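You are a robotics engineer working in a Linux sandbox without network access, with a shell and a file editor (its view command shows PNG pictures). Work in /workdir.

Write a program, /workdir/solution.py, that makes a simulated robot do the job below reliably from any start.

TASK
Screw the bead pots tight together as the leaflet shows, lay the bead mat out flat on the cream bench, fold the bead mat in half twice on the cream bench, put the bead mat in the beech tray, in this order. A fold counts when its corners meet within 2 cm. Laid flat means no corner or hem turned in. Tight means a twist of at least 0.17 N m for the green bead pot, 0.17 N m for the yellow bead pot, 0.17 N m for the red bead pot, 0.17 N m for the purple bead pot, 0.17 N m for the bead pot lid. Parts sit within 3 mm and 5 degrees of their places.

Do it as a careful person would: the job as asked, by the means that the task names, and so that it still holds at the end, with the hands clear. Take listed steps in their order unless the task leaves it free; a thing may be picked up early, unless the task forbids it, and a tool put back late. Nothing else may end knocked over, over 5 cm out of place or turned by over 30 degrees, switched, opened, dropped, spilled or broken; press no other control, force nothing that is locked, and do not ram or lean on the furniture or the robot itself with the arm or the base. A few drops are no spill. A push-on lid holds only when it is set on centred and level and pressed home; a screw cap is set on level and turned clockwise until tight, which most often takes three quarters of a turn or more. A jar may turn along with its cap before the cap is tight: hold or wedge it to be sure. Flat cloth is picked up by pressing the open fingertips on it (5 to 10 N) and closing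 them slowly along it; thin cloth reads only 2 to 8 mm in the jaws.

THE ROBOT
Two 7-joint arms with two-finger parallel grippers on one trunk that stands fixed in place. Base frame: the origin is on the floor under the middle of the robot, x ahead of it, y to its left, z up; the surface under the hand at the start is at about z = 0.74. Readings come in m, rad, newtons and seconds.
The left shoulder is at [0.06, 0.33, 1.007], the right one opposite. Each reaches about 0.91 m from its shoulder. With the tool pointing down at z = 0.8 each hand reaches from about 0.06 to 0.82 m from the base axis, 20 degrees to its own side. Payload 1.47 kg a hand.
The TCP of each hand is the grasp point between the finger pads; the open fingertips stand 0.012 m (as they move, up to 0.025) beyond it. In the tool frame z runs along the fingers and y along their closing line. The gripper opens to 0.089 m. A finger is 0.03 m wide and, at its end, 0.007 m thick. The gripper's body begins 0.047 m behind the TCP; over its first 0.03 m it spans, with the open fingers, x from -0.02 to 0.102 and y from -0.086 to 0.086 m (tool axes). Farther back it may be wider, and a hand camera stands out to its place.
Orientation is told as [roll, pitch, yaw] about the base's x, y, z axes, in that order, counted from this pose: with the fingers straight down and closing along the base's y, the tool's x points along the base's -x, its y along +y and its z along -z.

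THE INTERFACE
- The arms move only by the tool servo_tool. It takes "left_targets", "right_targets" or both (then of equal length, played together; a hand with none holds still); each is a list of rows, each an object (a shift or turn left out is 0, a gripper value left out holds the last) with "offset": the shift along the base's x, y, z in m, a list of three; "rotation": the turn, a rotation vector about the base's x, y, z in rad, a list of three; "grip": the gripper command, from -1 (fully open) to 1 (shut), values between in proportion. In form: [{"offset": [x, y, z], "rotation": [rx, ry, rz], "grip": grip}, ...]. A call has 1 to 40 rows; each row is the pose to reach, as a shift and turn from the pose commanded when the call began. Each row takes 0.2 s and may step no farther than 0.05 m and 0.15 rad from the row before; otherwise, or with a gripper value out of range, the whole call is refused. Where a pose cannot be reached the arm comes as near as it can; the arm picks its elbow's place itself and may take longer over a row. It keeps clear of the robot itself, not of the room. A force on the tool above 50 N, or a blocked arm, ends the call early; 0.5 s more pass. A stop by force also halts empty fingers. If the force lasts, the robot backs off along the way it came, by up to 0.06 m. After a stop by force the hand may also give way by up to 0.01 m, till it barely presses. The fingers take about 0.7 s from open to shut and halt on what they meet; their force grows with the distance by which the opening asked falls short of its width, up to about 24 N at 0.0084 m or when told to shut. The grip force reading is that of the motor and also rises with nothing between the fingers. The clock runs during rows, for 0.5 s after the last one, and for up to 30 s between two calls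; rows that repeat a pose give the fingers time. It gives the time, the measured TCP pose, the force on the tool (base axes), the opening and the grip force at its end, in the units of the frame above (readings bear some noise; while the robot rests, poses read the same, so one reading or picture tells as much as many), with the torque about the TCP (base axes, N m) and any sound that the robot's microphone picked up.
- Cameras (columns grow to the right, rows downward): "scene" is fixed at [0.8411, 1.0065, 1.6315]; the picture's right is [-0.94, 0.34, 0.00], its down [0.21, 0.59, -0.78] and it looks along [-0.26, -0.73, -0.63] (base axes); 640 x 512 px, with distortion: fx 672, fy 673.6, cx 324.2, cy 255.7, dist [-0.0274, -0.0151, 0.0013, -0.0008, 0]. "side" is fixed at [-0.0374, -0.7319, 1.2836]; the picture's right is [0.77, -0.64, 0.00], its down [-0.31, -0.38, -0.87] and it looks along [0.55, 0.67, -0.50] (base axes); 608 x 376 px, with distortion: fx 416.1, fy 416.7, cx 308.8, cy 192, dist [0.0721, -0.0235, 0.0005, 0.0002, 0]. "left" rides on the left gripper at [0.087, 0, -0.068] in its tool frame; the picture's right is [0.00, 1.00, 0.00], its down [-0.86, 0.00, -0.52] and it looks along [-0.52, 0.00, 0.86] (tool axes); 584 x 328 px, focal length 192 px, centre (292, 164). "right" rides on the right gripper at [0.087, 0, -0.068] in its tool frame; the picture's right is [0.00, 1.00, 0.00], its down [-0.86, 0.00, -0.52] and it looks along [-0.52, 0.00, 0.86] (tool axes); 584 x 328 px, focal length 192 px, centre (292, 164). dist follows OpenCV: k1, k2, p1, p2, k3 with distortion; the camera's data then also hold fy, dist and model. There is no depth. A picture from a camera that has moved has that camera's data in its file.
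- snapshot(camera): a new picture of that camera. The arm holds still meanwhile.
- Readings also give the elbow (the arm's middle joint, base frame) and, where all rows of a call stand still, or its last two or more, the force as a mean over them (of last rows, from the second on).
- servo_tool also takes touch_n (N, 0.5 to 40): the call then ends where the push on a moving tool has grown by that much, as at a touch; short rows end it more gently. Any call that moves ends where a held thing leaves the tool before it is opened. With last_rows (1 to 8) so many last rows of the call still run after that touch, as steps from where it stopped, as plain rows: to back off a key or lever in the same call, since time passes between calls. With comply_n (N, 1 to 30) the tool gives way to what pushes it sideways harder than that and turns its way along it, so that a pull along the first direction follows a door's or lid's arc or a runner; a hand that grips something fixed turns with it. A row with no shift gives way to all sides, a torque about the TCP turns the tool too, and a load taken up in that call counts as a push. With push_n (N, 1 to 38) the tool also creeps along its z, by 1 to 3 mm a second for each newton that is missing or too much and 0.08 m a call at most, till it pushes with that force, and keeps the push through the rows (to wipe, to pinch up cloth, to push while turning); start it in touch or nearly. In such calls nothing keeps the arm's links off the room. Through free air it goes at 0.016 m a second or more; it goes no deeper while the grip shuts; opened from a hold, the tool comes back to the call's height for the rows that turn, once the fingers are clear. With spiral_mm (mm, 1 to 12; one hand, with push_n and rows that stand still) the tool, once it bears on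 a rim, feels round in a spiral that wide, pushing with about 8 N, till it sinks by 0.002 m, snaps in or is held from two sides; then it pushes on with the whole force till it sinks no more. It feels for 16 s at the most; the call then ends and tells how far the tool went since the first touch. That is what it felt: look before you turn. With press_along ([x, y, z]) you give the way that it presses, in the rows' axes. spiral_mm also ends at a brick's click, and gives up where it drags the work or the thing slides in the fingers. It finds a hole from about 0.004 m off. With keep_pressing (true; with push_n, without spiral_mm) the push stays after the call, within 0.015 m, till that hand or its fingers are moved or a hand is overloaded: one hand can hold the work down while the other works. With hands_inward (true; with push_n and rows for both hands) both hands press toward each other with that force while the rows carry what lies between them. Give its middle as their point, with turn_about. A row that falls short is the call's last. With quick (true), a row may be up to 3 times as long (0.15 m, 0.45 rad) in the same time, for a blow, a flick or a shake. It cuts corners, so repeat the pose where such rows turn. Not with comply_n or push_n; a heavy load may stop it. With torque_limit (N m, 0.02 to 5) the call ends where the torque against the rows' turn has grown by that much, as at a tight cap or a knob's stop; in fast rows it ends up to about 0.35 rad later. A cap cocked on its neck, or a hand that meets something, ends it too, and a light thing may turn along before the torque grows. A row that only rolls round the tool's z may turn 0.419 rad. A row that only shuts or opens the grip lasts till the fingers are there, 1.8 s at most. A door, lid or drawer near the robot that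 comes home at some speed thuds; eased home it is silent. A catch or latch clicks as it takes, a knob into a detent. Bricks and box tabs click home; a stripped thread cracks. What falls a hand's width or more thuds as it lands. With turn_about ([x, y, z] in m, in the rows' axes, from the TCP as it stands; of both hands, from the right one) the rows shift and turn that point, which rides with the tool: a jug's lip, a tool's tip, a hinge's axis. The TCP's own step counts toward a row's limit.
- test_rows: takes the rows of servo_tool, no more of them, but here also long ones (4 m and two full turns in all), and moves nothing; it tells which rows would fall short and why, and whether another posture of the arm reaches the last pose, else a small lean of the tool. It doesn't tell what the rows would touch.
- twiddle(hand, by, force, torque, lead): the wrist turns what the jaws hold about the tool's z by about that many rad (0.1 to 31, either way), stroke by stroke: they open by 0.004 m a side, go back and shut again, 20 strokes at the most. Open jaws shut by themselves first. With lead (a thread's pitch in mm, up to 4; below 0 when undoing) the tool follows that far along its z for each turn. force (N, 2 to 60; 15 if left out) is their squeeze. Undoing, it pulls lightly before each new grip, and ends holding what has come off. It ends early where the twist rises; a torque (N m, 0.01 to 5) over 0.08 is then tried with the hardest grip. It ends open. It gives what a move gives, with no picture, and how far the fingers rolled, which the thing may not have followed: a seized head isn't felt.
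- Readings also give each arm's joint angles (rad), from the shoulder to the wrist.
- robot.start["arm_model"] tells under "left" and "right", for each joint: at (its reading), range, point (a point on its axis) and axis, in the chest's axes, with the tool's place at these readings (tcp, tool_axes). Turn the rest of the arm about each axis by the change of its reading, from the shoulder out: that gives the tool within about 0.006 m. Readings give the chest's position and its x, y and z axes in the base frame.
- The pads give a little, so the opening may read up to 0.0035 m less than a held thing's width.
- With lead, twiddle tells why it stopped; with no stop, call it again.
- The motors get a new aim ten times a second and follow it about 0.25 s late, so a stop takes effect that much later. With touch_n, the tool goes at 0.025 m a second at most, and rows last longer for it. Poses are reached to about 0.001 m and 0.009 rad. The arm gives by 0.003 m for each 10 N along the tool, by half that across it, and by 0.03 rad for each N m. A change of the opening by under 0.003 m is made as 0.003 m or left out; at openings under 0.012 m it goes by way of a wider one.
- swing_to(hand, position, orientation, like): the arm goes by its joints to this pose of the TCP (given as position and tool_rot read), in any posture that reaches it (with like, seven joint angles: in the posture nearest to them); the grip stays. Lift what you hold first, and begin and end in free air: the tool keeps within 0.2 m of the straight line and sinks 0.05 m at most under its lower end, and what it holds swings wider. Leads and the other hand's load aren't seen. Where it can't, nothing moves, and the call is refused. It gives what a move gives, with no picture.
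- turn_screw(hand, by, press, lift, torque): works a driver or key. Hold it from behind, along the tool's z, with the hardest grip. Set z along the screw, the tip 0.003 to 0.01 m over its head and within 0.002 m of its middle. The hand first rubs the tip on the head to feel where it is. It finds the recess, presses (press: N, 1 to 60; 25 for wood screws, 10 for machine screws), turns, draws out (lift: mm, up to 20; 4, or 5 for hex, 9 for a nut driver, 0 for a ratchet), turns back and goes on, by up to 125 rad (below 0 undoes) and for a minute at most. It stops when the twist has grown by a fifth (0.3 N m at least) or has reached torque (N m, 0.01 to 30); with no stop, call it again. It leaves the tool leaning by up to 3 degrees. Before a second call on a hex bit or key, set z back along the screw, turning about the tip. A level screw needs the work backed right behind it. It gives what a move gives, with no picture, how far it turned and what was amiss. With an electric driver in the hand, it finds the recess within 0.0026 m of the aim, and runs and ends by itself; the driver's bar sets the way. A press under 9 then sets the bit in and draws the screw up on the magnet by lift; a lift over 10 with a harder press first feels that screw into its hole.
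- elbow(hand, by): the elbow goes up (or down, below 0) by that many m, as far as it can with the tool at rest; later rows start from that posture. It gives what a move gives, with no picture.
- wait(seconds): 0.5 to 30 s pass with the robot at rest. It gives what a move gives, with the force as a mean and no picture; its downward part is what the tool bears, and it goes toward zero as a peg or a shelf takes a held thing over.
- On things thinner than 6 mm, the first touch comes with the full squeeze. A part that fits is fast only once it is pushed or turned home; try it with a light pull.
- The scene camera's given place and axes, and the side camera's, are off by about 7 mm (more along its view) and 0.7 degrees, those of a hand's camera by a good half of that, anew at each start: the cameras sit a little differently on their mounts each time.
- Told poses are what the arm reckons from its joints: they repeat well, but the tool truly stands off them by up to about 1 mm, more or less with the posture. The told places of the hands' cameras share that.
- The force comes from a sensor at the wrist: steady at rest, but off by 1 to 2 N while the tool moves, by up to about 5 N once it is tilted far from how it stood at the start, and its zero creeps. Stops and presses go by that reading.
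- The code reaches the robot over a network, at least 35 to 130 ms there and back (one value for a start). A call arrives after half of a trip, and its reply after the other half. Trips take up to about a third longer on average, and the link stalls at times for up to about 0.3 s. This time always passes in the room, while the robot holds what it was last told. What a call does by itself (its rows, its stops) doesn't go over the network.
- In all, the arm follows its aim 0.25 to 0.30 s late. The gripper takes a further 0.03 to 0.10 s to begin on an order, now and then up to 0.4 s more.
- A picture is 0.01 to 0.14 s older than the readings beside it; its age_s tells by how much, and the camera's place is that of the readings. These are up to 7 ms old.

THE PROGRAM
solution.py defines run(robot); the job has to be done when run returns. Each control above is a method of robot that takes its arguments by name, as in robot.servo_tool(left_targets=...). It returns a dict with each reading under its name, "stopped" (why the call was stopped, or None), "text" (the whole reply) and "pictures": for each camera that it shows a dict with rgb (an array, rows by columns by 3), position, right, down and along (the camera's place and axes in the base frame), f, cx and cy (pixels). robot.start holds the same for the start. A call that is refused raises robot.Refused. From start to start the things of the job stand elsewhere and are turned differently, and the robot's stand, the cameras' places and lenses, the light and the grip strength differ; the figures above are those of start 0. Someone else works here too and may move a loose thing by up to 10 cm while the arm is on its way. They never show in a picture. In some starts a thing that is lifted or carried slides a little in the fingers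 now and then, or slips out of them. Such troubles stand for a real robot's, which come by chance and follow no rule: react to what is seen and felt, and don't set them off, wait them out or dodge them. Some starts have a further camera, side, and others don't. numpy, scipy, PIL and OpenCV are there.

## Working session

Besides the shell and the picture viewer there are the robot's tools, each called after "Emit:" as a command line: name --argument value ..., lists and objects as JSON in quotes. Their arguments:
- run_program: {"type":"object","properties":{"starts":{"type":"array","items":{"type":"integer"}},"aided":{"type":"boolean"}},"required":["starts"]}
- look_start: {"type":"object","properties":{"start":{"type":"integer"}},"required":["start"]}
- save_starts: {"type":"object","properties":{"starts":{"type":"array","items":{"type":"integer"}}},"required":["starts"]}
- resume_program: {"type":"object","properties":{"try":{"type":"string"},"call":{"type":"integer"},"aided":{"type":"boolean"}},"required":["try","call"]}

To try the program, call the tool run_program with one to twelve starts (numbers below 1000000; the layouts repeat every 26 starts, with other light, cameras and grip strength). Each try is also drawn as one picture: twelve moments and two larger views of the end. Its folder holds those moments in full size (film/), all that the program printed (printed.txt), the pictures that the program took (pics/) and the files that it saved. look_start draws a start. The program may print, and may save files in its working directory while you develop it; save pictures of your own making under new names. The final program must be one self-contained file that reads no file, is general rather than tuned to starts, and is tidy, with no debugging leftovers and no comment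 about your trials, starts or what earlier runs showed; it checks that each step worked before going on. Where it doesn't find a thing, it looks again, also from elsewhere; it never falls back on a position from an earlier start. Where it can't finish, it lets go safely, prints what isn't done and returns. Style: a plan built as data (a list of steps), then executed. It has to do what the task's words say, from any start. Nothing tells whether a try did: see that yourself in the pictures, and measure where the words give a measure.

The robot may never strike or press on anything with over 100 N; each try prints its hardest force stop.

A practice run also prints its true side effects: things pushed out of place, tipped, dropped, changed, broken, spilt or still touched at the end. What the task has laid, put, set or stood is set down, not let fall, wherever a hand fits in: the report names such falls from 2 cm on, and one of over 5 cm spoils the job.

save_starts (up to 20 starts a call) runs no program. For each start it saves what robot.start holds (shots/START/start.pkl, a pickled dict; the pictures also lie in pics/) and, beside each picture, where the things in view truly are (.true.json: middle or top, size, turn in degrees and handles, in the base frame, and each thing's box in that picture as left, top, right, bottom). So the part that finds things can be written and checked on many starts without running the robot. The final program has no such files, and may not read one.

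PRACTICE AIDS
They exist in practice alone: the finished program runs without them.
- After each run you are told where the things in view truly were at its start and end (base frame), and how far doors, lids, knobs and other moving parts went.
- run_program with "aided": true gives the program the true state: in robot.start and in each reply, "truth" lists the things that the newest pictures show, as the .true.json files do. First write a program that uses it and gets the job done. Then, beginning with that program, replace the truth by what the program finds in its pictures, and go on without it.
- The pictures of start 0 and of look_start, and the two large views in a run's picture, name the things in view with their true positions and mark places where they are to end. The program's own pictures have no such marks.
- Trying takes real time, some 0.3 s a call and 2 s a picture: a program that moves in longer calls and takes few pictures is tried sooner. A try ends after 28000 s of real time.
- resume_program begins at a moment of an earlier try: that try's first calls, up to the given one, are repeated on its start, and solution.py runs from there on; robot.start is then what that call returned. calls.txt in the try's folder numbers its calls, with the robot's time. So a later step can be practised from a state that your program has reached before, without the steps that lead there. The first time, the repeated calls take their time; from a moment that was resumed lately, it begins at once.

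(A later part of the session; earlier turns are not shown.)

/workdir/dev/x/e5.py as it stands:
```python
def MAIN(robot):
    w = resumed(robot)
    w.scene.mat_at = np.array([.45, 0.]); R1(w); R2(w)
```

View /workdir/view/s.png

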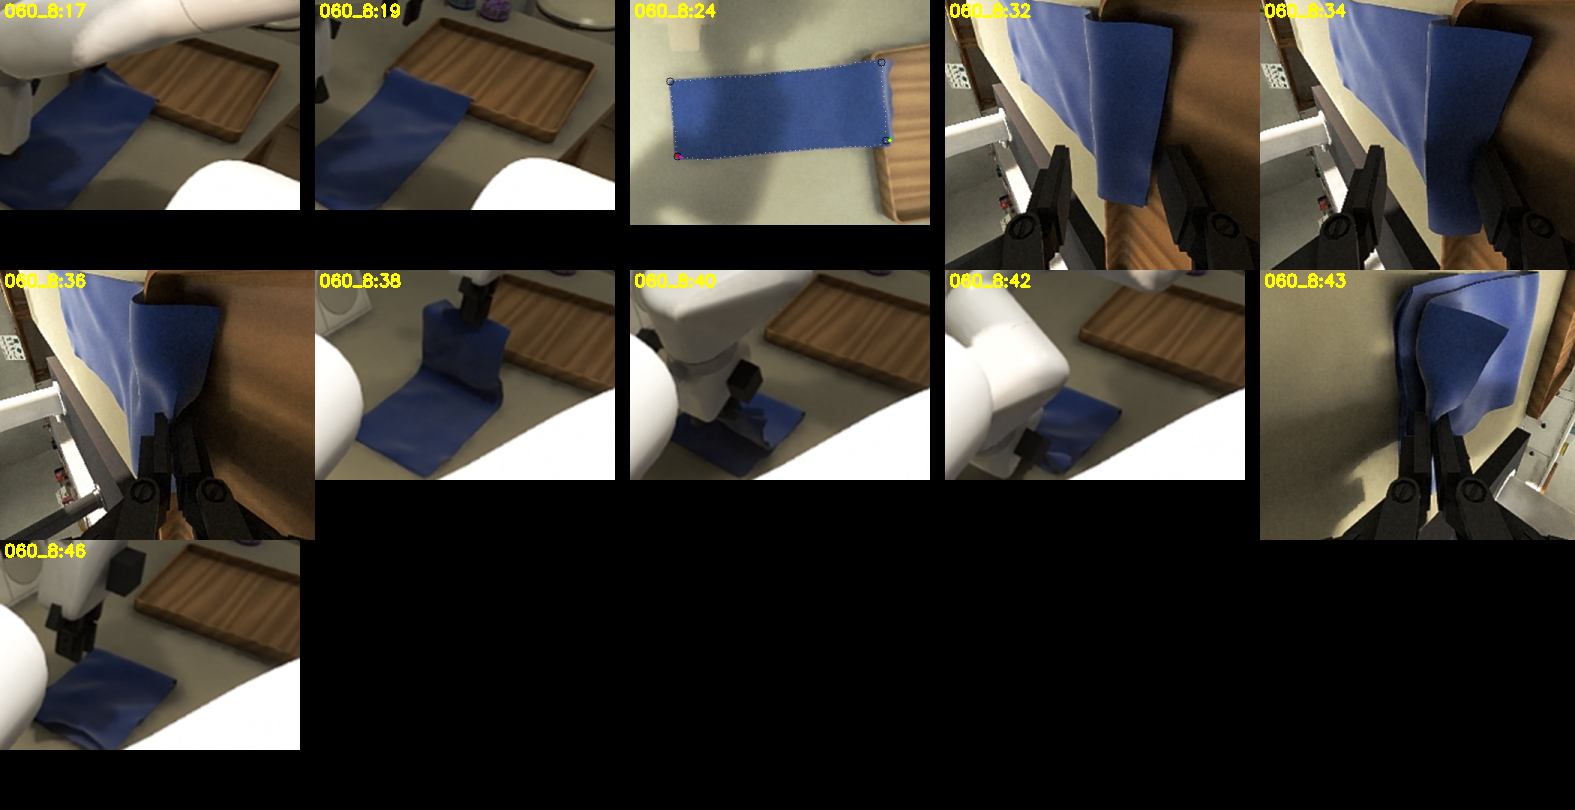

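```bash
cd /workdir/dev; ls; ls src x; wc -l src/*.py x/*.py
```

```text
S.py
a.py
aid.py
base0.py
build.py
ck.py
cl.py
devlog.py
ds.py
ex.sh
exp.py
exp1.py
hp.py
last.sh
lay.py
lg.sh
ml.sh
mm.py
oo.py
sh.py
sm.sh
src
sub.py
t1.py
t10.py
t11.py
t12.py
t13.py
t2.py
t3.py
t4.py
t5.py
t6.py
t7.py
t8.py
t9.py
u.py
x
src:
00_head.py
10_motion.py
20_view.py
30_find.py
35_shape.py
40_scene.py
50_worker.py
60_pots.py
70_cloth.py
80_mat.py
90_plan.py

x:
a1.py
a2.py
a3.py
a4.py
b0.py
b1.py
b2.py
b3.py
bed.py
e1.py
e2.py
e3.py
e4.py
e5.py
f.py
full.py
lib.py
    73 src/00_head.py
   223 src/10_motion.py
   141 src/20_view.py
   245 src/30_find.py
    95 src/35_shape.py
   124 src/40_scene.py
   194 src/50_worker.py
   350 src/60_pots.py
   272 src/70_cloth.py
   310 src/80_mat.py
    31 src/90_plan.py
    12 x/a1.py
    10 x/a2.py
    14 x/a3.py
    14 x/a4.py
     4 x/b0.py
     7 x/b1.py
    27 x/b2.py
    12 x/b3.py
    33 x/bed.py
    13 x/e1.py
    21 x/e2.py
    14 x/e3.py
     6 x/e4.py
     3 x/e5.py
    63 x/f.py
     4 x/full.py
    13 x/lib.py
  2328 total
```

```bash
cd /workdir/dev; cat x/f.py; cat ex.sh; cat x/lib.py; cat x/bed.py; cat x/b3.py
```

```text
def tray_side(tray):
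    out, depth = max(((toward(tray.yaw + turn * math.pi / 2), tray.size[turn % 2]) for turn in range(4)), key=lambda o: o[0][1])
    return tray.centre + out * depth / 2, out
def gaps4():
    c = mat_truth(); return round(1000 * max(dist(a, b) for a in c for b in c))
def scoop_pose(tip, height, lead, yaw, width, tilt=.98):
    """the lower fingertip's pad edge at tip"""
    pose = tilted(Pose(np.zeros(3), yaw, width=width), lead, tilt)
    along = pose.axes[:, 2]; down = pose.axes[:, 1] * -np.sign(pose.axes[2, 1])
    return replace(pose, at=above(tip, height) - tip_length(width) * along - width / 2 * down)
def R1(w, overhang=.036):
    s = w.scene
    near_left, near_right, far_right, far_left = see_mat(w).corners
    ends = {"left": (near_left + far_left) / 2, "right": (near_right + far_right) / 2}
    along = unit(ends["left"] - ends["right"])
    pinch(w, {side: Pinch(end - 0.02 * OUTWARD[side] * along + 0.003 * square_to(along), square_to(along)) for side, end in ends.items()})
    rim, out = tray_side(s.tray)
    along = unit(out + ALONG_Y); way = -square_to(along); angle = heading(along)
    slide = np.clip(s.bench.low[0] + .17 - (rim + .14 * along)[0], -.05, .05)
    end = rim - slide * square_to(out) + (MAT_LONG / 2 - overhang) * along + (MAT_SHORT / 4 - .01) * way
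    run = (end[0] - s.bench.low[0] + .04) / way[0]
    mid, a0, span = hands_line(w.arms)
    swing(w, [(*mid, a0, .15), (*(end - run * way), angle, .165)], settle=1)
    swing(w, [(*(end - back * way), angle, h) for back, h in ((run, .09), (run - .095, DRAG_HEIGHT + .012), (0, DRAG_HEIGHT))], step=.022, settle=1, right_higher=.028)
    side_shot(w.arms.robot, "laid", above(rim, .02), (200, 140))
    slip_off(w, way, .02); s.mat_at = end - .05 * way
    side_shot(w.arms.robot, "off", above(rim, .02), (200, 140))
def R2(w, from_hem=.048, last_tilt=.8):
    a, s = w.arms, w.scene
    shape = see_mat(w)
    nl, nr, fr, fl = shape.corners
    rim, out = tray_side(s.tray)
    view = look_down(w, {"right": nr + .05 * ALONG_X}, .16)
    high = Shape(view, Grid.around(rim, .16, .002), .024); c = high.rim
    along = unit(fl + nl - fr - nr); across = square_to(along)
    nr = c[np.argmax(c @ (across - along))]; fr = c[np.argmax(c @ (-across - along))]
    note("end", nr, fr, "rim", rim, mat_state())
    edge = nr + from_hem * unit(fr - nr)
    depth = ((rim - .012 * out - edge) @ out) / (along @ out); tip = edge + depth * along
    note("depth", depth)
    yaw = heading(along) - 1.5 * math.pi
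    P = lambda back, h, wd: scoop_pose(tip - back * along, h, -along, yaw, wd)
    w.rest("left")
    bring_hands(w, {"right": P(depth + .015, .09, .05)})
    a.go("right", P(depth + .015, .013, .05), step=.02, settle=1)
    closeup(w, "right")
    a.go("right", P(0, .013, .05), step=.008, settle=1)
    closeup(w, "right")
    a.go("right", *(P(0, .013 + .014 * k, .05 * (1 - k)) for k in (.25, .5, .75, 1)), settle=3)
    w.pinches["right"] = None
    note("scooped", a.opening("right"), a.read("right", "ft_force"), a.at("right")); closeup(w, "right")
    goal = nl + from_hem * unit(fl - nl) - depth * along
    mid, r = (tip + goal) / 2, dist(tip, goal) / 2; way = unit(goal - tip)
    def at(t):
        tilt = .98 - (.98 + last_tilt) * t / math.pi
        return scoop_pose(mid - r * math.cos(t) * way, .027 - .008 * t / math.pi + .115 * math.sin(t), -along, yaw, 0., tilt)
    for ts in ((.3, .6, .9, 1.2, 1.6), (2., 2.4, 2.7), (3., math.pi)):
        move_mat(w, {"right": [at(t) for t in ts]}, .02, 1, upright=False)
        side_shot(a.robot, "turn", above(mid, .05), (200, 140))
    closeup(w, "right")
    draw_off(w, .016)
    side_shot(a.robot, "off", above(mid, .05), (200, 140)); note(gaps4())
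    s.mat_at = mid + .09 * along
#!/bin/bash
# ex.sh 'python statement': a resumed experiment
cd /workdir/dev; printf 'def MAIN(robot):\n    w = resumed(robot)\n    %s\n' "$1" > x/e5.py; python3 build.py x/lib.py x/bed.py x/f.py x/e5.py
def side_shot(robot, name, at, size=(150, 200)):
    try: p = robot.snapshot(camera="side")["pictures"]
    except robot.Refused: p = robot.snapshot(camera="scene")["pictures"]
    p = list(p.values())[0]
    d = np.array(at) - p["position"]; u = p["cx"] + p["f"] * (d @ p["right"]) / (d @ p["along"]); v = p["cy"] + p["f"] * (d @ p["down"]) / (d @ p["along"])
    im = cv2.getRectSubPix(np.ascontiguousarray(p["rgb"]), size, (float(u), float(v)))
    cv2.imwrite(f"m{DEV['n']:03d}.png", cv2.resize(im, None, fx=2, fy=2, interpolation=cv2.INTER_CUBIC)[..., ::-1]); note(name, mat_state())
def quick(a, sides, offs, rots=None):
    rots = rots or [(0, 0, 0)] * len(offs)
    return a.call("servo_tool", quick=True, **{s + "_targets": [{"offset": list(map(float, o)), "rotation": list(map(float, r))} for o, r in zip(offs, rots)] for s in sides})
def closeup(w, side):
    v = w.arms.robot.snapshot(camera=side)["pictures"][side]["rgb"]
    cv2.imwrite(f"m{DEV['n']:03d}.png", cv2.resize(np.ascontiguousarray(v[60:300, 152:432]), None, fx=1.5, fy=1.5, interpolation=cv2.INTER_CUBIC)[..., ::-1]); note("closeup", mat_state())
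def clear_pots(w):
    """test bed only: sets the pots along the bench's ends, by the truth"""
    a, s = w.arms, w.scene
    w.landmarks.clear(); w.sightings.clear()
    for part in TOWER: s.places[part] = np.array(DEV["truth"][part.name]["centre"][:2])
    for part in sorted(TOWER, key=lambda p: s.places[p][0]) + [None] + list(TOWER):
        if part is None: w.rest("left"); w.rest("right"); DEV["robot"].snapshot(camera="scene"); continue
        if abs(DEV["truth"][part.name]["centre"][1] - s.bench.centre[1]) > .49: continue
        for attempt in range(2):
            DEV["robot"].snapshot(camera="scene") if attempt else None
            xy = s.places[part] = np.array(DEV["truth"][part.name]["centre"][:2])
            found = grasps(w, part, SIDES, (0.0, 0.35, 0.6, -0.35, 0.8, 1.0))
            if not found: break
            _, side, pose = found[0]
            if dist(xy, a.at(other_side(side))[:2]) < .35: w.rest(other_side(side))
            w.travel(side, pose.raised(.05), settle=0); a.go(side, pose, step=.02)
            if abs(a.grip(side, 0.0) - .05) > .005:
                a.grip(side, .075); a.go(side, pose.raised(.06)); continue
            w.moved(part)
            pts = s.grid.points
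            score = OUTWARD[side] * pts[..., 1] + .35 * pts[..., 0] - 5 * (s.room(pts) < .033) - 5 * ~upright_reach(side, pts)
            to = s.grid.best(score)[0]
            pose = replace(pose, width=None)
            goal = Pose(above(to, hang_of(s, part)), min(yaws_like(side, to, math.pi / 2, math.pi), key=lambda y: abs(y - pose.yaw)))
            a.go(side, pose.raised(.09), goal.raised(.09), goal.raised(.003), step=.045); a.grip(side, .056); a.go(side, goal.raised(.08))
            w.moved(part, to); break
def bed(robot):
    w = Worker(robot); survey(w); clear_pots(w); note("STEP lay"); return w
def resumed(robot):
    w = bare_worker(robot)
    for part in TOWER:
        if part.name in DEV["truth"] and len(w.scene.stack) == 1: w.scene.places[part] = np.array(DEV["truth"][part.name]["centre"][:2])
    return w
def MAIN(robot):
    global LAYING_MOVES
    w = bed(robot); LAYING_MOVES = 9
    steps = PLAN[[s.action for s in PLAN].index(lay_flat):]
    for attempt in range(3):
        try:
            for step in steps:
                note("STEP", step.words); step.action(w, *step.arguments)
            return
        except Setback as e:
            note("setback", e); abandon_mat(w)
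            if DEV["t"] > 560: return
```

```bash
cd /workdir/dev; cat src/00_head.py src/10_motion.py src/20_view.py
```

```text
"""Screw the bead pots into a tower, lay the bead mat flat, fold it twice, put it in the tray."""
import itertools
import math
from dataclasses import dataclass, replace

import cv2
import numpy as np
from scipy import ndimage, optimize
from scipy.spatial.transform import Rotation

BENCH_Z = 0.74
SIDES = ("left", "right")
SHOULDER = {"left": np.array([0.06, 0.33, 1.007]), "right": np.array([0.06, -0.33, 1.007])}
OUTWARD = {"left": 1.0, "right": -1.0}
FULL_OPENING = 0.0888

BENCH_SIZE = np.array([0.60, 1.22])
LEAFLET_WIDTH, LEAFLET_DEPTH, LEAFLET_HEIGHT = 0.42, 0.195, 0.265
TRAY_SIZE, TRAY_HEIGHT, TRAY_FLOOR, TRAY_HUE = np.array([0.26, 0.23]), 0.025, 0.005, 58
MAT_LONG, MAT_SHORT, MAT_HUE = 0.35, 0.25, -105
POT_RADIUS, BEAD_RADIUS, BEAD_HEIGHT, POT_PITCH = 0.025, 0.021, 0.025, 0.026


@dataclass(frozen=True)
class Part:
    """A pot or the lid; hue and strength are those of its colour against the cream bench."""
    name: str
    hue: float
    strength: float
    height: float = 0.031


BLUE = Part("blue bead pot", -110, 0.60)
LID = Part("bead pot lid", -103, 0.14, 0.013)
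TOWER = (BLUE, Part("green bead pot", 178, 0.38), Part("yellow bead pot", 80, 0.55),
         Part("red bead pot", 20, 0.52), Part("purple bead pot", -64, 0.48), LID)


class Trouble(Exception):
    """A step could not be finished."""


class Setback(Trouble):
    """The mat slipped or came to lie badly, so that some of the work has to be done again."""


def unit(v):
    v = np.asarray(v, float)
    return v / max(np.linalg.norm(v), 1e-9)


def dist(a, b):
    return float(np.linalg.norm(np.asarray(a, float) - np.asarray(b, float)))


def heading(v):
    return math.atan2(v[1], v[0])


def toward(angle):
    return np.array([math.cos(angle), math.sin(angle)])


def wrap(angle):
    return (angle + math.pi) % math.tau - math.pi


def above(xy, height):
    """The point (or points) at a height over the bench."""
    xy = np.asarray(xy, float)[..., :2]
    return np.concatenate([xy, np.broadcast_to(BENCH_Z + np.asarray(height), xy.shape[:-1])[..., None]], -1)


# ---------------------------------------------------------------- moving the arms

TOOL_DOWN = np.diag([-1.0, 1.0, -1.0])
REACH_MARGIN = 0.012
USUAL_POSTURE = {"left": [1.3, -0.45, -0.9, 2.2, -0.4, 1.2, -2.55], "right": [1.2, -0.25, -0.7, 2.2, -0.2, 1.2, -2.55]}


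@dataclass(frozen=True)
class Pose:
    """A place of the TCP. Yaw is not wrapped; a positive pitch raises the hand's camera."""
    at: np.ndarray
    yaw: float
    pitch: float = 0.0
    width: float = None
    roll: float = 0.0

    @property
    def angles(self):
        return np.array([self.roll, self.pitch, self.yaw])

    @property
    def axes(self):
        return Rotation.from_euler("xyz", self.angles).as_matrix() @ TOOL_DOWN

    @property
    def height(self):
        return float(self.at[2] - BENCH_Z)

    def raised(self, by, **changes):
        return replace(self, at=self.at + (0.0, 0.0, by), **changes)

    def over(self, xy, height=None, **changes):
        return replace(self, at=above(xy, self.height if height is None else height), **changes)

    def steps_to(self, goal, step, turn):
        roll, _, yaw = goal.angles - self.angles
        steepest = max(abs(math.sin(pose.pitch)) for pose in (self, goal))
        angle = math.sqrt(dist(self.angles, goal.angles) ** 2 + 2 * abs(roll * yaw) * steepest)
        return max(1, math.ceil(dist(self.at, goal.at) / step), math.ceil(angle / turn))

    def blend(self, goal, count):
        """Evenly spaced poses on the way to the goal, which is the last of them."""
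        shares = np.arange(1, count + 1)[:, None] / count
        return [Pose(at, yaw, pitch, goal.width, roll) for at, (roll, pitch, yaw) in
                zip(self.at + shares * (goal.at - self.at), self.angles + shares * (goal.angles - self.angles))]


def tip_length(width):
    """How far the fingertips stand beyond the TCP at an opening."""
    return math.sqrt(0.055 ** 2 - (0.0355 - (FULL_OPENING - width) / 2) ** 2) - 0.030


def grip_value(width):
    return float(np.clip(1 - 2 * width / FULL_OPENING, -1, 1))


def spare_reach(side, at, along=(0.0, 0.0, -1.0)):
    """How much the arm could still stretch with the TCP at a point (or points) and the fingers along a line."""
    along = np.asarray(along)
    out = at - 0.247 * along - SHOULDER[side]
    across = out - (out * along).sum(-1, keepdims=True) * along
    across /= np.maximum(np.linalg.norm(across, axis=-1, keepdims=True), 1e-6)
    return 0.645 - np.linalg.norm(out - 0.076 * across, axis=-1)


def reaches(side, *poses):
    return all(spare_reach(side, pose.at, pose.axes[:, 2]) > REACH_MARGIN for pose in poses)


def leaned(side, pose):
    """An upright pose, with the fingers leaning away from the shoulder as far as the reach demands."""
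    ahead = toward(bearing(side, pose.at) - pose.yaw)
    for lean in np.sin(np.arange(0.0, 1.1, 0.05)):
        roll = math.asin(lean * ahead[1])
        leaning = replace(pose, roll=roll, pitch=-math.asin(lean * ahead[0] / math.cos(roll)))
        if reaches(side, leaning):
            break
    return leaning


def bearing(side, xy):
    return heading(np.asarray(xy)[:2] - SHOULDER[side][:2])


def yaw_range(side, xy):
    """The yaws that the wrist takes with ease over a place, lowest first."""
    ahead = bearing(side, xy)
    ends = ahead + OUTWARD[side] * np.array([0.0, 5.5])
    return float(ends.min()), float(ends.max())


def yaws_like(side, xy, yaw, period=math.tau):
    low, high = yaw_range(side, xy)
    first = low + (yaw - low) % period
    return [float(y) for y in np.arange(first, high + 1e-9, period)]


class Arms:
    """The robot's controls in terms of absolute poses."""

    def __init__(self, robot):
        self.robot = robot
        self.now = robot.start

    def call(self, control, **arguments):
        """Runs a control; returns why it ended early, if it did."""
        self.now = getattr(self.robot, control)(**arguments)
        return self.now["stopped"] or ("out of reach" if "out of reach" in self.now["text"] else None)

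    def read(self, side, name):
        return np.array(self.now[f"{side}_{name}"], float)

    def at(self, side):
        return self.read(side, "position")

    def opening(self, side):
        return float(self.read(side, "opening"))

    def axes(self, side):
        return Rotation.from_euler("xyz", self.read(side, "tool_rot")).as_matrix() @ TOOL_DOWN

    def pose(self, side):
        roll, pitch, yaw = self.read(side, "tool_rot")
        rough = OUTWARD[side] * (self.read(side, "joint angles")[6] + math.pi)
        return Pose(self.at(side), rough + wrap(yaw - rough), pitch, None, roll)

    def sampled(self, paths, step):
        """The paths of one or both hands, cut into rows of equal count."""
        last = {side: self.pose(side) for side in paths}
        rows = {side: [] for side in paths}
        for leg in zip(*paths.values()):
            goals = dict(zip(paths, leg))
            count = max(last[side].steps_to(goal, step, 0.135) for side, goal in goals.items())
            for side, goal in goals.items():
                rows[side] += last[side].blend(goal, count)
            last = goals
        return rows

    def follow(self, paths, step=0.04, settle=0, persist=False, **options):
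        """Moves through lists of poses, {side: [pose, ...]}; returns why it stopped early, if so.

        If it persists, it goes on past poses that are out of reach.
        """
        rows = {side: poses + poses[-1:] * settle for side, poses in self.sampled(paths, step).items()}
        origin = {side: (self.at(side), self.axes(side)) for side in rows}
        while any(rows.values()):
            count = min(self.rows_in_call(poses, origin[side][1]) for side, poses in rows.items())
            targets = {f"{side}_targets": [self.row(pose, *origin[side]) for pose in poses[:count]]
                       for side, poses in rows.items()}
            stopped = self.call("servo_tool", **targets, **options)
            origin = {side: (poses[count - 1].at, poses[count - 1].axes) for side, poses in rows.items()}
            rows = {side: poses[count:] for side, poses in rows.items()}
            if stopped == "out of reach" and persist and any(rows.values()):
                return self.follow(rows, step, 0, persist, **options) or stopped
            if stopped:
                return stopped
        return None

    @staticmethod
    def rows_in_call(poses, axes):
        turns = [Rotation.from_matrix(pose.axes @ axes.T).magnitude() for pose in poses[:40]]
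        return next((i for i, turn in enumerate(turns) if turn > 2.95), len(turns))

    @staticmethod
    def row(pose, at, axes):
        row = {"offset": (pose.at - at).tolist(),
               "rotation": Rotation.from_matrix(pose.axes @ axes.T).as_rotvec().tolist()}
        if pose.width is not None:
            row["grip"] = grip_value(pose.width)
        return row

    def go(self, side, *poses, **options):
        return self.follow({side: list(poses)}, **options)

    def go_exactly(self, side, pose, step=0.02):
        stopped = self.go(side, pose, step=step, settle=1)
        if not stopped and dist(self.at(side), pose.at) > 0.0005:
            stopped = self.go(side, pose, settle=1)
        return stopped

    def rows(self, side, rows, **options):
        return self.call("servo_tool", **{f"{side}_targets": rows}, **options)

    def grip(self, side, width):
        self.rows(side, [{"grip": grip_value(width)}])
        return self.opening(side)

    def roll(self, angles, step=0.4, settle=0, **options):
        """Turns upright tools on the spot, {side: angle}, anticlockwise from above if positive."""
        count = max(1, math.ceil(max(map(abs, angles.values())) / step))
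        shares = np.minimum(np.arange(1, count + settle + 1) / count, 1)
        return self.call("servo_tool", **{f"{side}_targets": [{"rotation": [0, 0, angle * share]} for share in shares]
                                          for side, angle in angles.items()}, **options)

    def weigh(self, side):
        """The downward pull on a hand at rest."""
        self.rows(side, [{}] * 4)
        return -float(self.read(side, "ft_force")[2])

    def awkward(self, side):
        """Whether the arm stands mirrored or with its elbow locked straight."""
        joints = self.read(side, "joint angles")
        return joints[3] < 0.25 or abs(wrap(joints[0] - USUAL_POSTURE[side][0])) > 1.9

    def raise_elbow(self, side):
        """Lifts the elbow if it has sagged to one side of the line from the shoulder to the hand."""
        ahead = toward(bearing(side, self.at(side) - 0.247 * self.axes(side)[:, 2]))
        elbow = self.read(side, "elbow") - SHOULDER[side]
        if abs(ahead[0] * elbow[1] - ahead[1] * elbow[0]) > 0.14:
            note("   elbow", side, self.read(side, "elbow"), self.read(side, "joint angles"))  # dev
            self.call("elbow", hand=side, by=max(0.28 - elbow[2], 0.02))
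            note("   elbow", side, self.read(side, "elbow"), self.read(side, "joint angles"))  # dev

    def resettle(self, side, at):
        self.call("swing_to", hand=side, position=list(at), orientation=[0.0, 0.0, 0.0], like=USUAL_POSTURE[side])

    def ease(self, side):
        """Takes a push back, so that the arm no longer springs."""
        for _ in range(3):
            if self.read(side, "ft_force")[2] > 2.5:
                self.rows(side, [{}] * 3, push_n=1)


# ---------------------------------------------------------------- pictures

class Grid:
    """Square cells on the bench plane; rows run along x, columns along y."""

    def __init__(self, low, high, cell):
        self.low, self.cell = np.asarray(low, float), cell
        self.xs, self.ys = (np.arange(a, b, cell) for a, b in zip(low, high))
        self.points = np.stack(np.meshgrid(self.xs, self.ys, indexing="ij"), -1)

    @classmethod
    def around(cls, xy, reach, cell):
        return cls(np.asarray(xy)[:2] - reach, np.asarray(xy)[:2] + reach, cell)

    def place(self, index):
        return self.low + np.asarray(index) * self.cell

    def best(self, values):
        index = np.unravel_index(np.argmax(values), values.shape)
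        return self.place(index), float(values[index])

    def value(self, values, xy):
        index = np.moveaxis((np.asarray(xy) - self.low) / self.cell, -1, 0)
        return ndimage.map_coordinates(values.astype(np.float32), index, order=1)

    def ring_mean(self, values, inner, outer):
        span = np.arange(-round(outer / self.cell), round(outer / self.cell) + 1) * self.cell
        radius = np.hypot(*np.meshgrid(span, span))
        kernel = ((radius >= inner) & (radius <= outer)).astype(np.float32)
        return cv2.filter2D(values.astype(np.float32), -1, kernel / kernel.sum())


class Camera:
    """A hand's camera: its lens, and what is learnt of how it sits on its mount and shows the bench."""

    def __init__(self, picture):
        self.focal = np.array([picture["f"], picture.get("fy", picture["f"])], float)
        self.centre = np.array([picture["cx"], picture["cy"]], float)
        self.lens = picture.get("dist")
        self.mount = np.zeros(6)
        self.bench_chroma = None

    def pixels(self, local, mount):
        """Where points, given in the camera's told axes, show in its picture."""
        seen = (local - mount[:3]) @ Rotation.from_rotvec(mount[3:]).as_matrix()
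        flat = seen[..., :2] / np.maximum(seen[..., 2:], 1e-3)
        if self.lens is not None:
            k1, k2, p1, p2, k3 = self.lens
            flat = np.clip(flat, -2.0, 2.0)
            square = (flat ** 2).sum(-1, keepdims=True)
            flat = (flat * (1 + square * (k1 + square * (k2 + square * k3)))
                    + 2 * flat * (flat @ (p2, p1))[..., None] + square * (p2, p1))
        return self.centre + self.focal * flat


class View:
    """A picture, with its colours told against those of the bench."""

    def __init__(self, picture, camera):
        self.camera = camera
        self.origin = np.array(picture["position"], float)
        self.frame = np.array([picture[axis] for axis in ("right", "down", "along")], float)
        self.rgb = np.asarray(picture["rgb"], np.float32)
        red, green, blue = np.moveaxis(np.log(self.rgb + 8), -1, 0)
        self.light = (red + green + blue) / 3
        self.chroma = (red - green) / math.sqrt(2) + 1j * (red + green - 2 * blue) / math.sqrt(6)
        self.take_out_bench()
        self.clear = self.not_fingers()

    def take_out_bench(self):
        if self.camera.bench_chroma is None:
            patch = above(Grid.around(self.origin[:2] + (0.17, 0.0), (0.13, 0.35), 0.005).points, 0.0)
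            bright = self.sample(self.light, patch, np.nan)
            bright = bright > np.nanpercentile(bright, 45)
            self.camera.bench_chroma = complex(*(np.median(self.sample(part, patch)[bright])
                                                 for part in (self.chroma.real, self.chroma.imag)))
        self.chroma -= self.camera.bench_chroma
        bench = (np.abs(self.chroma) < 0.06) & (self.light > np.percentile(self.light, 30))
        self.light -= np.median(self.light[bench]) if bench.sum() > 500 else np.percentile(self.light, 90)

    def not_fingers(self):
        chroma = self.smooth_chroma(1.5)
        dark = (self.light < -1.15) & ((chroma * toward_hue(MAT_HUE)).real < 0.33) & (np.abs(chroma) < 0.45)
        labels = ndimage.label(cv2.morphologyEx(dark.astype(np.uint8), cv2.MORPH_OPEN, np.ones((5, 5), np.uint8)))[0]
        fingers = np.isin(labels, labels[-45:]) & (labels > 0)
        return 1.0 - cv2.dilate(fingers.astype(np.uint8), np.ones((5, 5), np.uint8)).astype(np.float32)

    def smooth_chroma(self, blur):
        real, imaginary = (cv2.GaussianBlur(part, (0, 0), blur) for part in (self.chroma.real, self.chroma.imag))
        return real + 1j * imaginary

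    def hide(self, corners):
        """Leaves out what a solid with these corners covers."""
        points = np.concatenate([np.linspace(a, b, 12) for a in corners for b in corners])
        points = points[(points - self.origin) @ self.frame[2] > 0.02]
        if len(points) > 2:
            cv2.fillConvexPoly(self.clear, cv2.convexHull(self.pixels(points).round().astype(np.int32)), 0.0)

    def pixels(self, points):
        return self.camera.pixels((points - self.origin) @ self.frame.T, self.camera.mount)

    @staticmethod
    def at_pixels(image, pixels, outside=0.0):
        table = pixels.reshape(-1, pixels.shape[-2], 2).astype(np.float32)
        values = cv2.remap(np.ascontiguousarray(image, np.float32), np.clip(table, -9, 9999), None,
                           cv2.INTER_LINEAR, borderValue=outside)
        return values.reshape(pixels.shape[:-1])

    def sample(self, image, points, outside=0.0):
        return self.at_pixels(image, self.pixels(points), outside)

    def tint(self, hue, strength):
        """Each pixel's share, 0 to 1, of a colour."""
        turned = self.chroma * toward_hue(hue)
        return np.clip((turned.real - 1.5 * np.maximum(np.abs(turned.imag) - 0.03, 0)) / strength, 0, 1)

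    def dots(self):
        """Light specks such as beads show; edges and creases do not count."""
        green = cv2.GaussianBlur(self.rgb[..., 1], (0, 0), 0.6)
        slant = np.eye(7, dtype=np.uint8)
        lines = np.ones((1, 7), np.uint8), np.ones((7, 1), np.uint8), slant, slant[::-1].copy()
        smooth = np.max([cv2.morphologyEx(green, cv2.MORPH_OPEN, line) for line in lines], axis=0)
        return (green - smooth) / np.percentile(green, 85)

    def whiteness(self):
        """How much bluer and how much lighter than the bench the pale pixels are, and which they are."""
        pale = (np.abs(self.chroma) < 0.33) * self.clear
        bluer = (self.chroma * toward_hue(LID.hue)).real
        return bluer / LID.strength, (self.light + 0.8 * bluer) / 0.4, pale

    def bare_bench(self):
        chroma = self.smooth_chroma(1.0)
        lines = np.abs(cv2.GaussianBlur(self.light, (0, 0), 0.8) - cv2.GaussianBlur(self.light, (0, 0), 2.0))
        return ((np.abs(chroma) < 0.14) & ((chroma * toward_hue(LID.hue)).real < 0.075)
                & (cv2.GaussianBlur(lines, (0, 0), 1.5) < 0.03)).astype(np.float32)


def toward_hue(hue):
    return np.complex64(np.exp(-1j * math.radians(hue)))
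```

```bash
cd /workdir/dev; cat src/70_cloth.py src/90_plan.py
```

```text
# ---------------------------------------------------------------- handling the mat

PINCHED, DRAG_HEIGHT = 0.0006, 0.031
ALONG_X, ALONG_Y = np.eye(2)


@dataclass(frozen=True)
class Pinch:
    """Where the fingers meet and which way they open; if it is one-sided, only the finger ahead moves."""
    xy: np.ndarray
    across: np.ndarray
    width: float = 0.04
    one_sided: bool = False
    yaw: float = None

    @property
    def slide(self):
        """The hand's shift for each unit by which the jaws open."""
        return self.across / 2 * self.one_sided


def bring_hands(worker, poses):
    """Brings one or both hands to their poses through free air; a hand that is in the way goes first."""
    arms = worker.arms
    for side in sorted(poses, key=lambda side: -dist(poses[side].at, arms.at(other_side(side)))):
        other = other_side(side)
        if dist(poses[side].at[:2], arms.at(other)[:2]) < 0.2 and not pinching(worker, other) and (
                other not in poses or dist(poses[other].at, arms.at(other)) > 0.01):
            worker.rest(other)
        worker.travel(side, poses[side], settle=0)


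def look_down(worker, spots, height=0.25):
    """Views of the bench from above, {side: place to look at}."""
    poses = {}
    for side, xy in spots.items():
        pose = Pose(above((max(xy[0] + 0.07, 0.22 + 0.8 * height), xy[1]), height), 0.0, 0.4, 0.0)
        while not reaches(side, pose):
            pose = pose.over(pose.at[:2] + 0.02 * unit(SHOULDER[side][:2] - pose.at[:2]), pitch=pose.pitch * 0.85)
        poses[side] = replace(pose, yaw=float(np.clip(0.0, *yaw_range(side, pose.at))))
    bring_hands(worker, poses)
    worker.arms.follow({side: [pose] for side, pose in poses.items()}, settle=1)
    return [worker.look(side) for side in spots]


def outline_of_mat(worker, views, height=0.002):
    scene = worker.scene
    shape = Shape(views, Grid(scene.bench.low - 0.04, scene.bench.high - (0.06, 0.0), 0.002), height)
    if shape.found:
        scene.note_mat(shape.grid.value(shape.mask, scene.grid.points) > 0.5)
    show(worker, views, shape)  # dev
    return shape


def see_mat(worker, height=0.002):
    """Looks at the mat with both hands empty, from more places till all of it is seen."""
    scene, views = worker.scene, []
    for forward, aside in ((0.0, 0.0), (-0.06, 0.06), (0.05, -0.06), (0.0, 0.35), (0.0, -0.35)):
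        x, y = scene.mat_at + (forward, aside)
        sides = [side for side in SIDES if OUTWARD[side] * y > -0.22]
        views += look_down(worker, {side: (x, y + OUTWARD[side] * 0.13 * (len(sides) - 1)) for side in sides})
        shape = outline_of_mat(worker, views, height)
        if shape.whole or (shape.found and scene.bench.outside(shape.rim).max() > 0):
            break
    if not shape.found:
        raise Trouble("the bead mat is nowhere to be seen")
    return shape


def pinching(worker, side):
    return side in worker.pinches and worker.arms.opening(side) > PINCHED


def touch_poses(worker, spots, width, liked=()):
    """Poses with the fingertips just over the bench, {side: (place, way in which the jaws open)}, that have room."""
    def options(side, xy, across):
        yaws = yaws_like(side, xy, heading(across) + math.pi / 2, math.pi)
        return [leaned(side, Pose(above(xy, tip_length(width) + 0.004), yaw, width=width)) for yaw in yaws]

    def cost(poses):
        balls = {side: hand_balls([pose], width)[0] for side, pose in poses.items()}
        gap = min(worker.scene.gap(own[own[:, 3] > 0.01]).min() for own in balls.values())
        balls = {side: balls.get(side, worker.balls(side)) for side in SIDES}
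        return (100 * max(0.02 - gap, 0) + 100 * max(0.04 - apart(*balls.values()).min(), 0)
                + 0.1 * sum(abs(pose.yaw - dict(liked).get(side, OUTWARD[side] * 1.2)) for side, pose in poses.items()))

    choices = itertools.product(*(options(side, *spot) for side, spot in spots.items()))
    return min((dict(zip(spots, poses)) for poses in choices), key=cost)


def touch_down(worker, poses):
    """Lowers the hands to their poses, or till they bear on the mat."""
    arms = worker.arms
    bring_hands(worker, {side: pose.raised(0.07) for side, pose in poses.items()})
    arms.follow({side: [pose.raised(0.025)] for side, pose in poses.items()}, step=0.025, settle=1)
    if any(dist(arms.at(side), pose.raised(0.025).at) > 0.012 for side, pose in poses.items()):
        raise Setback("a hand cannot get at the bead mat")
    arms.follow({side: [pose] for side, pose in poses.items()}, step=0.005, settle=1, touch_n=12)


def work_jaws(arms, slides, widths, force):
    """Presses the fingertips on and takes the jaws through some openings, while each hand slides along."""
    arms.call("servo_tool", push_n=force, **{
        f"{side}_targets": [{}] * 4 + [{"grip": grip_value(width), "offset": [*(slide * (width - widths[0])), 0.0]}
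                                       for width in (*widths[1:], widths[-1])] for side, slide in slides.items()})


def pinch(worker, pinches, force=8):
    """Pinches the mat, {side: Pinch}; a hand that comes up empty tries once more, wider and harder."""
    arms = worker.arms
    for wider in (0.0, 0.015):
        empty = {side: grip for side, grip in pinches.items() if not pinching(worker, side)}
        if empty:
            width = min(max(grip.width for grip in empty.values()) + wider, FULL_OPENING)
            touch_down(worker, touch_poses(worker, {side: (grip.xy + grip.slide * width, grip.across)
                                                    for side, grip in empty.items()}, width,
                                           {side: grip.yaw for side, grip in empty.items() if grip.yaw is not None}))
            work_jaws(arms, {side: grip.slide for side, grip in empty.items()}, np.linspace(width, 0, 8 + 4 * (width > 0.06)),
                      force + 2 * bool(wider))
            worker.pinches.update(empty)
            arms.follow({side: [arms.pose(side).raised(0.012)] for side in empty}, step=0.012)
            note("pinched", {side: (arms.opening(side), round(arms.pose(side).height, 4)) for side in empty})  # dev
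    if not all(pinching(worker, side) for side in pinches):
        raise Setback("the bead mat could not be pinched")


def move_mat(worker, paths, step=0.03, settle=0, upright=True):
    """Takes the pinching hands through lists of poses."""
    if upright:
        paths = {side: [leaned(side, pose) for pose in poses] for side, poses in paths.items()}
    stopped = worker.arms.follow(paths, step, settle, persist=True)
    if stopped not in (None, "out of reach") or not all(pinching(worker, side) for side in paths):
        raise Setback("the bead mat slipped from the fingers")


def turned_yaw(side, xy, yaw):
    """The yaw in the wrist's range that is the same as a yaw, or nearest to it."""
    low, high = yaw_range(side, xy)
    return float(np.clip((low + high) / 2 + wrap(yaw - (low + high) / 2), low - 0.15, high + 0.15))


def hang_by_one(worker, side, xy, height, turn):
    """Lifts the mat with one hand and lets it hang over a place, turned by an angle."""
    pose = worker.arms.pose(side)
    lifted = pose.over(pose.at, height)
    move_mat(worker, {side: [lifted, lifted.over(xy, yaw=turned_yaw(side, xy, pose.yaw + turn))]}, settle=3)


def hands_line(arms):
    """The middle between the hands, the heading from the right one to the left one, and their distance."""
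    left, right = (arms.at(side)[:2] for side in SIDES)
    return (left + right) / 2, math.pi / 2 + wrap(heading(left - right) - math.pi / 2), dist(left, right)


def swing(worker, stations, span=None, step=0.03, settle=0, right_higher=0.0):
    """Takes both pinching hands through stations: (x and y of their middle, heading of their line, height)."""
    poses = {side: worker.arms.pose(side) for side in SIDES}
    middle, angle, now = hands_line(worker.arms)
    stations = np.array([(*middle, angle, poses["left"].height), *stations])
    stations = np.concatenate([np.linspace(a, b, 2 + int(abs(b[2] - a[2]) / 0.3))[1:] for a, b in zip(stations, stations[1:])])
    move_mat(worker, {side: [Pose(above((x, y) + OUTWARD[side] * (span or now) / 2 * toward(turned), height),
                                  pose.yaw + turned - angle).raised(right_higher * (side == "right"))
                             for x, y, turned, height in stations]
                      for side, pose in poses.items()}, step, settle)


def draw_taut(worker, longest, tension):
    """Moves the pinching hands apart till the mat pulls."""
    arms = worker.arms
    poses = {side: arms.pose(side) for side in SIDES}
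    _, angle, span = hands_line(arms)
    way = toward(angle)

    def pull():
        return (arms.read("right", "ft_force") - arms.read("left", "ft_force"))[:2] @ way

    arms.rows("left", [{}] * 3)
    loose, gain, pulls = pull(), 0.0, []
    while span + gain < longest and pull() - loose < tension:
        gain += 0.005 * tension
        move_mat(worker, {side: [pose.over(pose.at[:2] + OUTWARD[side] * gain / 2 * way)]
                          for side, pose in poses.items()}, settle=2)
        pulls.append(round(float(pull() - loose), 1))  # dev
    note("span", span + gain, pulls[-4:], len(pulls), mat_state(True))  # dev


def hang_by_two(worker, ahead, height, slack=0.0):
    """Lifts the mat with both hands and hangs it along the bench's edge, so far ahead of it."""
    middle, angle, span = hands_line(worker.arms)
    place = (worker.scene.bench.low[0] + ahead, mat_line(worker.scene))
    swing(worker, [(*middle, angle, height * 0.9), (*place, math.pi / 2, height)], span - slack, settle=1)


def draw_along(worker, stations):
    """Draws the mat that both hands hold through stations: (distance ahead of the bench's edge, height)."""
    scene = worker.scene
    edge, y = scene.bench.low[0], mat_line(scene)
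    swing(worker, [(edge + ahead, y, math.pi / 2, height) for ahead, height in stations], step=0.022, settle=1)
    worker.trailing = ALONG_X * np.sign(stations[-2][0] - stations[-1][0])
    scene.mat_at = np.array([edge + stations[-1][0], y]) + 0.1 * worker.trailing
    note("laid", mat_state(True))  # dev


def release(worker, sides):
    """Opens the fingers where they are and lifts them clear."""
    arms = worker.arms
    arms.call("servo_tool", **{f"{side}_targets": [{"grip": grip_value(0.035)}] for side in sides})
    arms.follow({side: [arms.pose(side).raised(0.07)] for side in sides}, step=0.03)
    for side in sides:
        del worker.pinches[side]


def lay_down(worker, side, end, way, run):
    """Lowers the mat that hangs from one hand while moving along a way, so that it trails behind."""
    pose = worker.arms.pose(side)
    stations = ((run, pose.height - 0.015), (run - 0.12, pose.height - 0.055), (0.04, DRAG_HEIGHT + 0.008), (0.0, DRAG_HEIGHT))
    note("hung", mat_state(True))  # dev
    move_mat(worker, {side: [pose.over(end - way * back, height) for back, height in stations]}, step=0.025, settle=1)
    worker.scene.mat_at = end - way * pose.height / 2
    note("laid", mat_state(True))  # dev


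def spread_out(worker, sides):
    """Lets go by opening the fingertips on the bench, which draws the pleat out again."""
    arms, slides = worker.arms, {}
    for side in sides:
        across = toward(arms.pose(side).yaw + math.pi / 2)
        outward = np.sign(across @ (arms.at(side) - arms.at(other_side(side)))[:2])
        slides[side] = outward * across / 2 * worker.pinches.pop(side).one_sided
    arms.follow({side: [arms.pose(side).over(arms.at(side), tip_length(0) + 0.003)] for side in sides}, step=0.01)
    work_jaws(arms, slides, np.linspace(0, 0.05, 7), 5)
    arms.follow({side: [arms.pose(side).raised(0.08)] for side in sides}, step=0.03)


def slip_off(worker, way, wipe):
    """Lets go of a fold; the trailing finger stays where it is, then wipes the pleat over."""
    arms, width = worker.arms, 0.027
    rows = [{"grip": grip_value(width * share), "offset": [*(way * width / 2 * share), 0.0]} for share in (0.33, 0.66, 1, 1)]
    rows += [{"offset": [*(way * (width / 2 + wipe * share)), rise]}
             for share, rise in ((0.33, 0.002), (0.66, 0.004), (1, 0.008), (1, 0.04), (1, 0.075))]
    arms.call("servo_tool", **{f"{side}_targets": rows for side in worker.pinches})
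    worker.pinches.clear()


def abandon_mat(worker):
    """Brings what a hand still holds of the mat over the bench, lowers it, lets go and lifts the hands clear."""
    arms, scene = worker.arms, worker.scene
    keeper = next((side for side in SIDES if pinching(worker, side) and arms.pose(side).height > 0.07), None)
    for side in set(worker.pinches) - {keeper}:
        release(worker, [side])
    if keeper:
        pose, outward = arms.pose(keeper), OUTWARD[keeper] * ALONG_Y
        scene.mat_at = np.array([scene.bench.low[0] + 0.17, mat_line(scene)])
        worker.rest(other_side(keeper))
        stations = pose.over(pose.at, 0.4), pose.over(scene.mat_at - 0.1 * outward, 0.4), pose.over(scene.mat_at + 0.2 * outward, 0.05)
        arms.go(keeper, *(leaned(keeper, station) for station in stations), step=0.025, persist=True)
        release(worker, [keeper])
    for side in SIDES:
        if arms.pose(side).height < 0.1:
            arms.go(side, arms.pose(side).over(arms.at(side), 0.12))


def stroke(worker, strokes):
    """Presses the shut fingertips on the mat and draws them along, {side: (start, shift)}."""
    arms = worker.arms
    touch_down(worker, touch_poses(worker, strokes, 0.0))
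    arms.call("servo_tool", push_n=4, **{
        f"{side}_targets": [{}] * 5 + [{"offset": [*(share * shift), 0.0]} for share in np.linspace(0, 1, 7)]
        for side, (_, shift) in strokes.items()})
    arms.follow({side: [arms.pose(side).raised(0.07)] for side in strokes}, step=0.03)


# ---------------------------------------------------------------- the plan

@dataclass(frozen=True)
class Step:
    words: str
    action: object
    arguments: tuple = ()


PLAN = [
    Step("find the things on the bench", survey),
    Step(f"stand the {BLUE.name} in the open", stand_base),
    *(Step(f"screw on the {part.name}", screw_on, (part,)) for part in TOWER[1:]),
    Step("tighten the tower and stand it aside", tighten),
    Step("lay the bead mat out flat", lay_flat),
    Step("fold the bead mat once", fold_lengthwise),
    Step("fold the bead mat again", fold_across),
    Step("put the bead mat in the tray", put_in_tray),
]


def run(robot):
    worker = Worker(robot)
    for number, step in enumerate(PLAN):
        note("STEP", step.words)  # dev
        try:
            step.action(worker, *step.arguments)
        except (Trouble, robot.Refused) as trouble:
            print(f"Stopped: {trouble}. Not done: " + "; ".join(left.words for left in PLAN[number:]) + ".")
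            return
    print("The job is done.")
```

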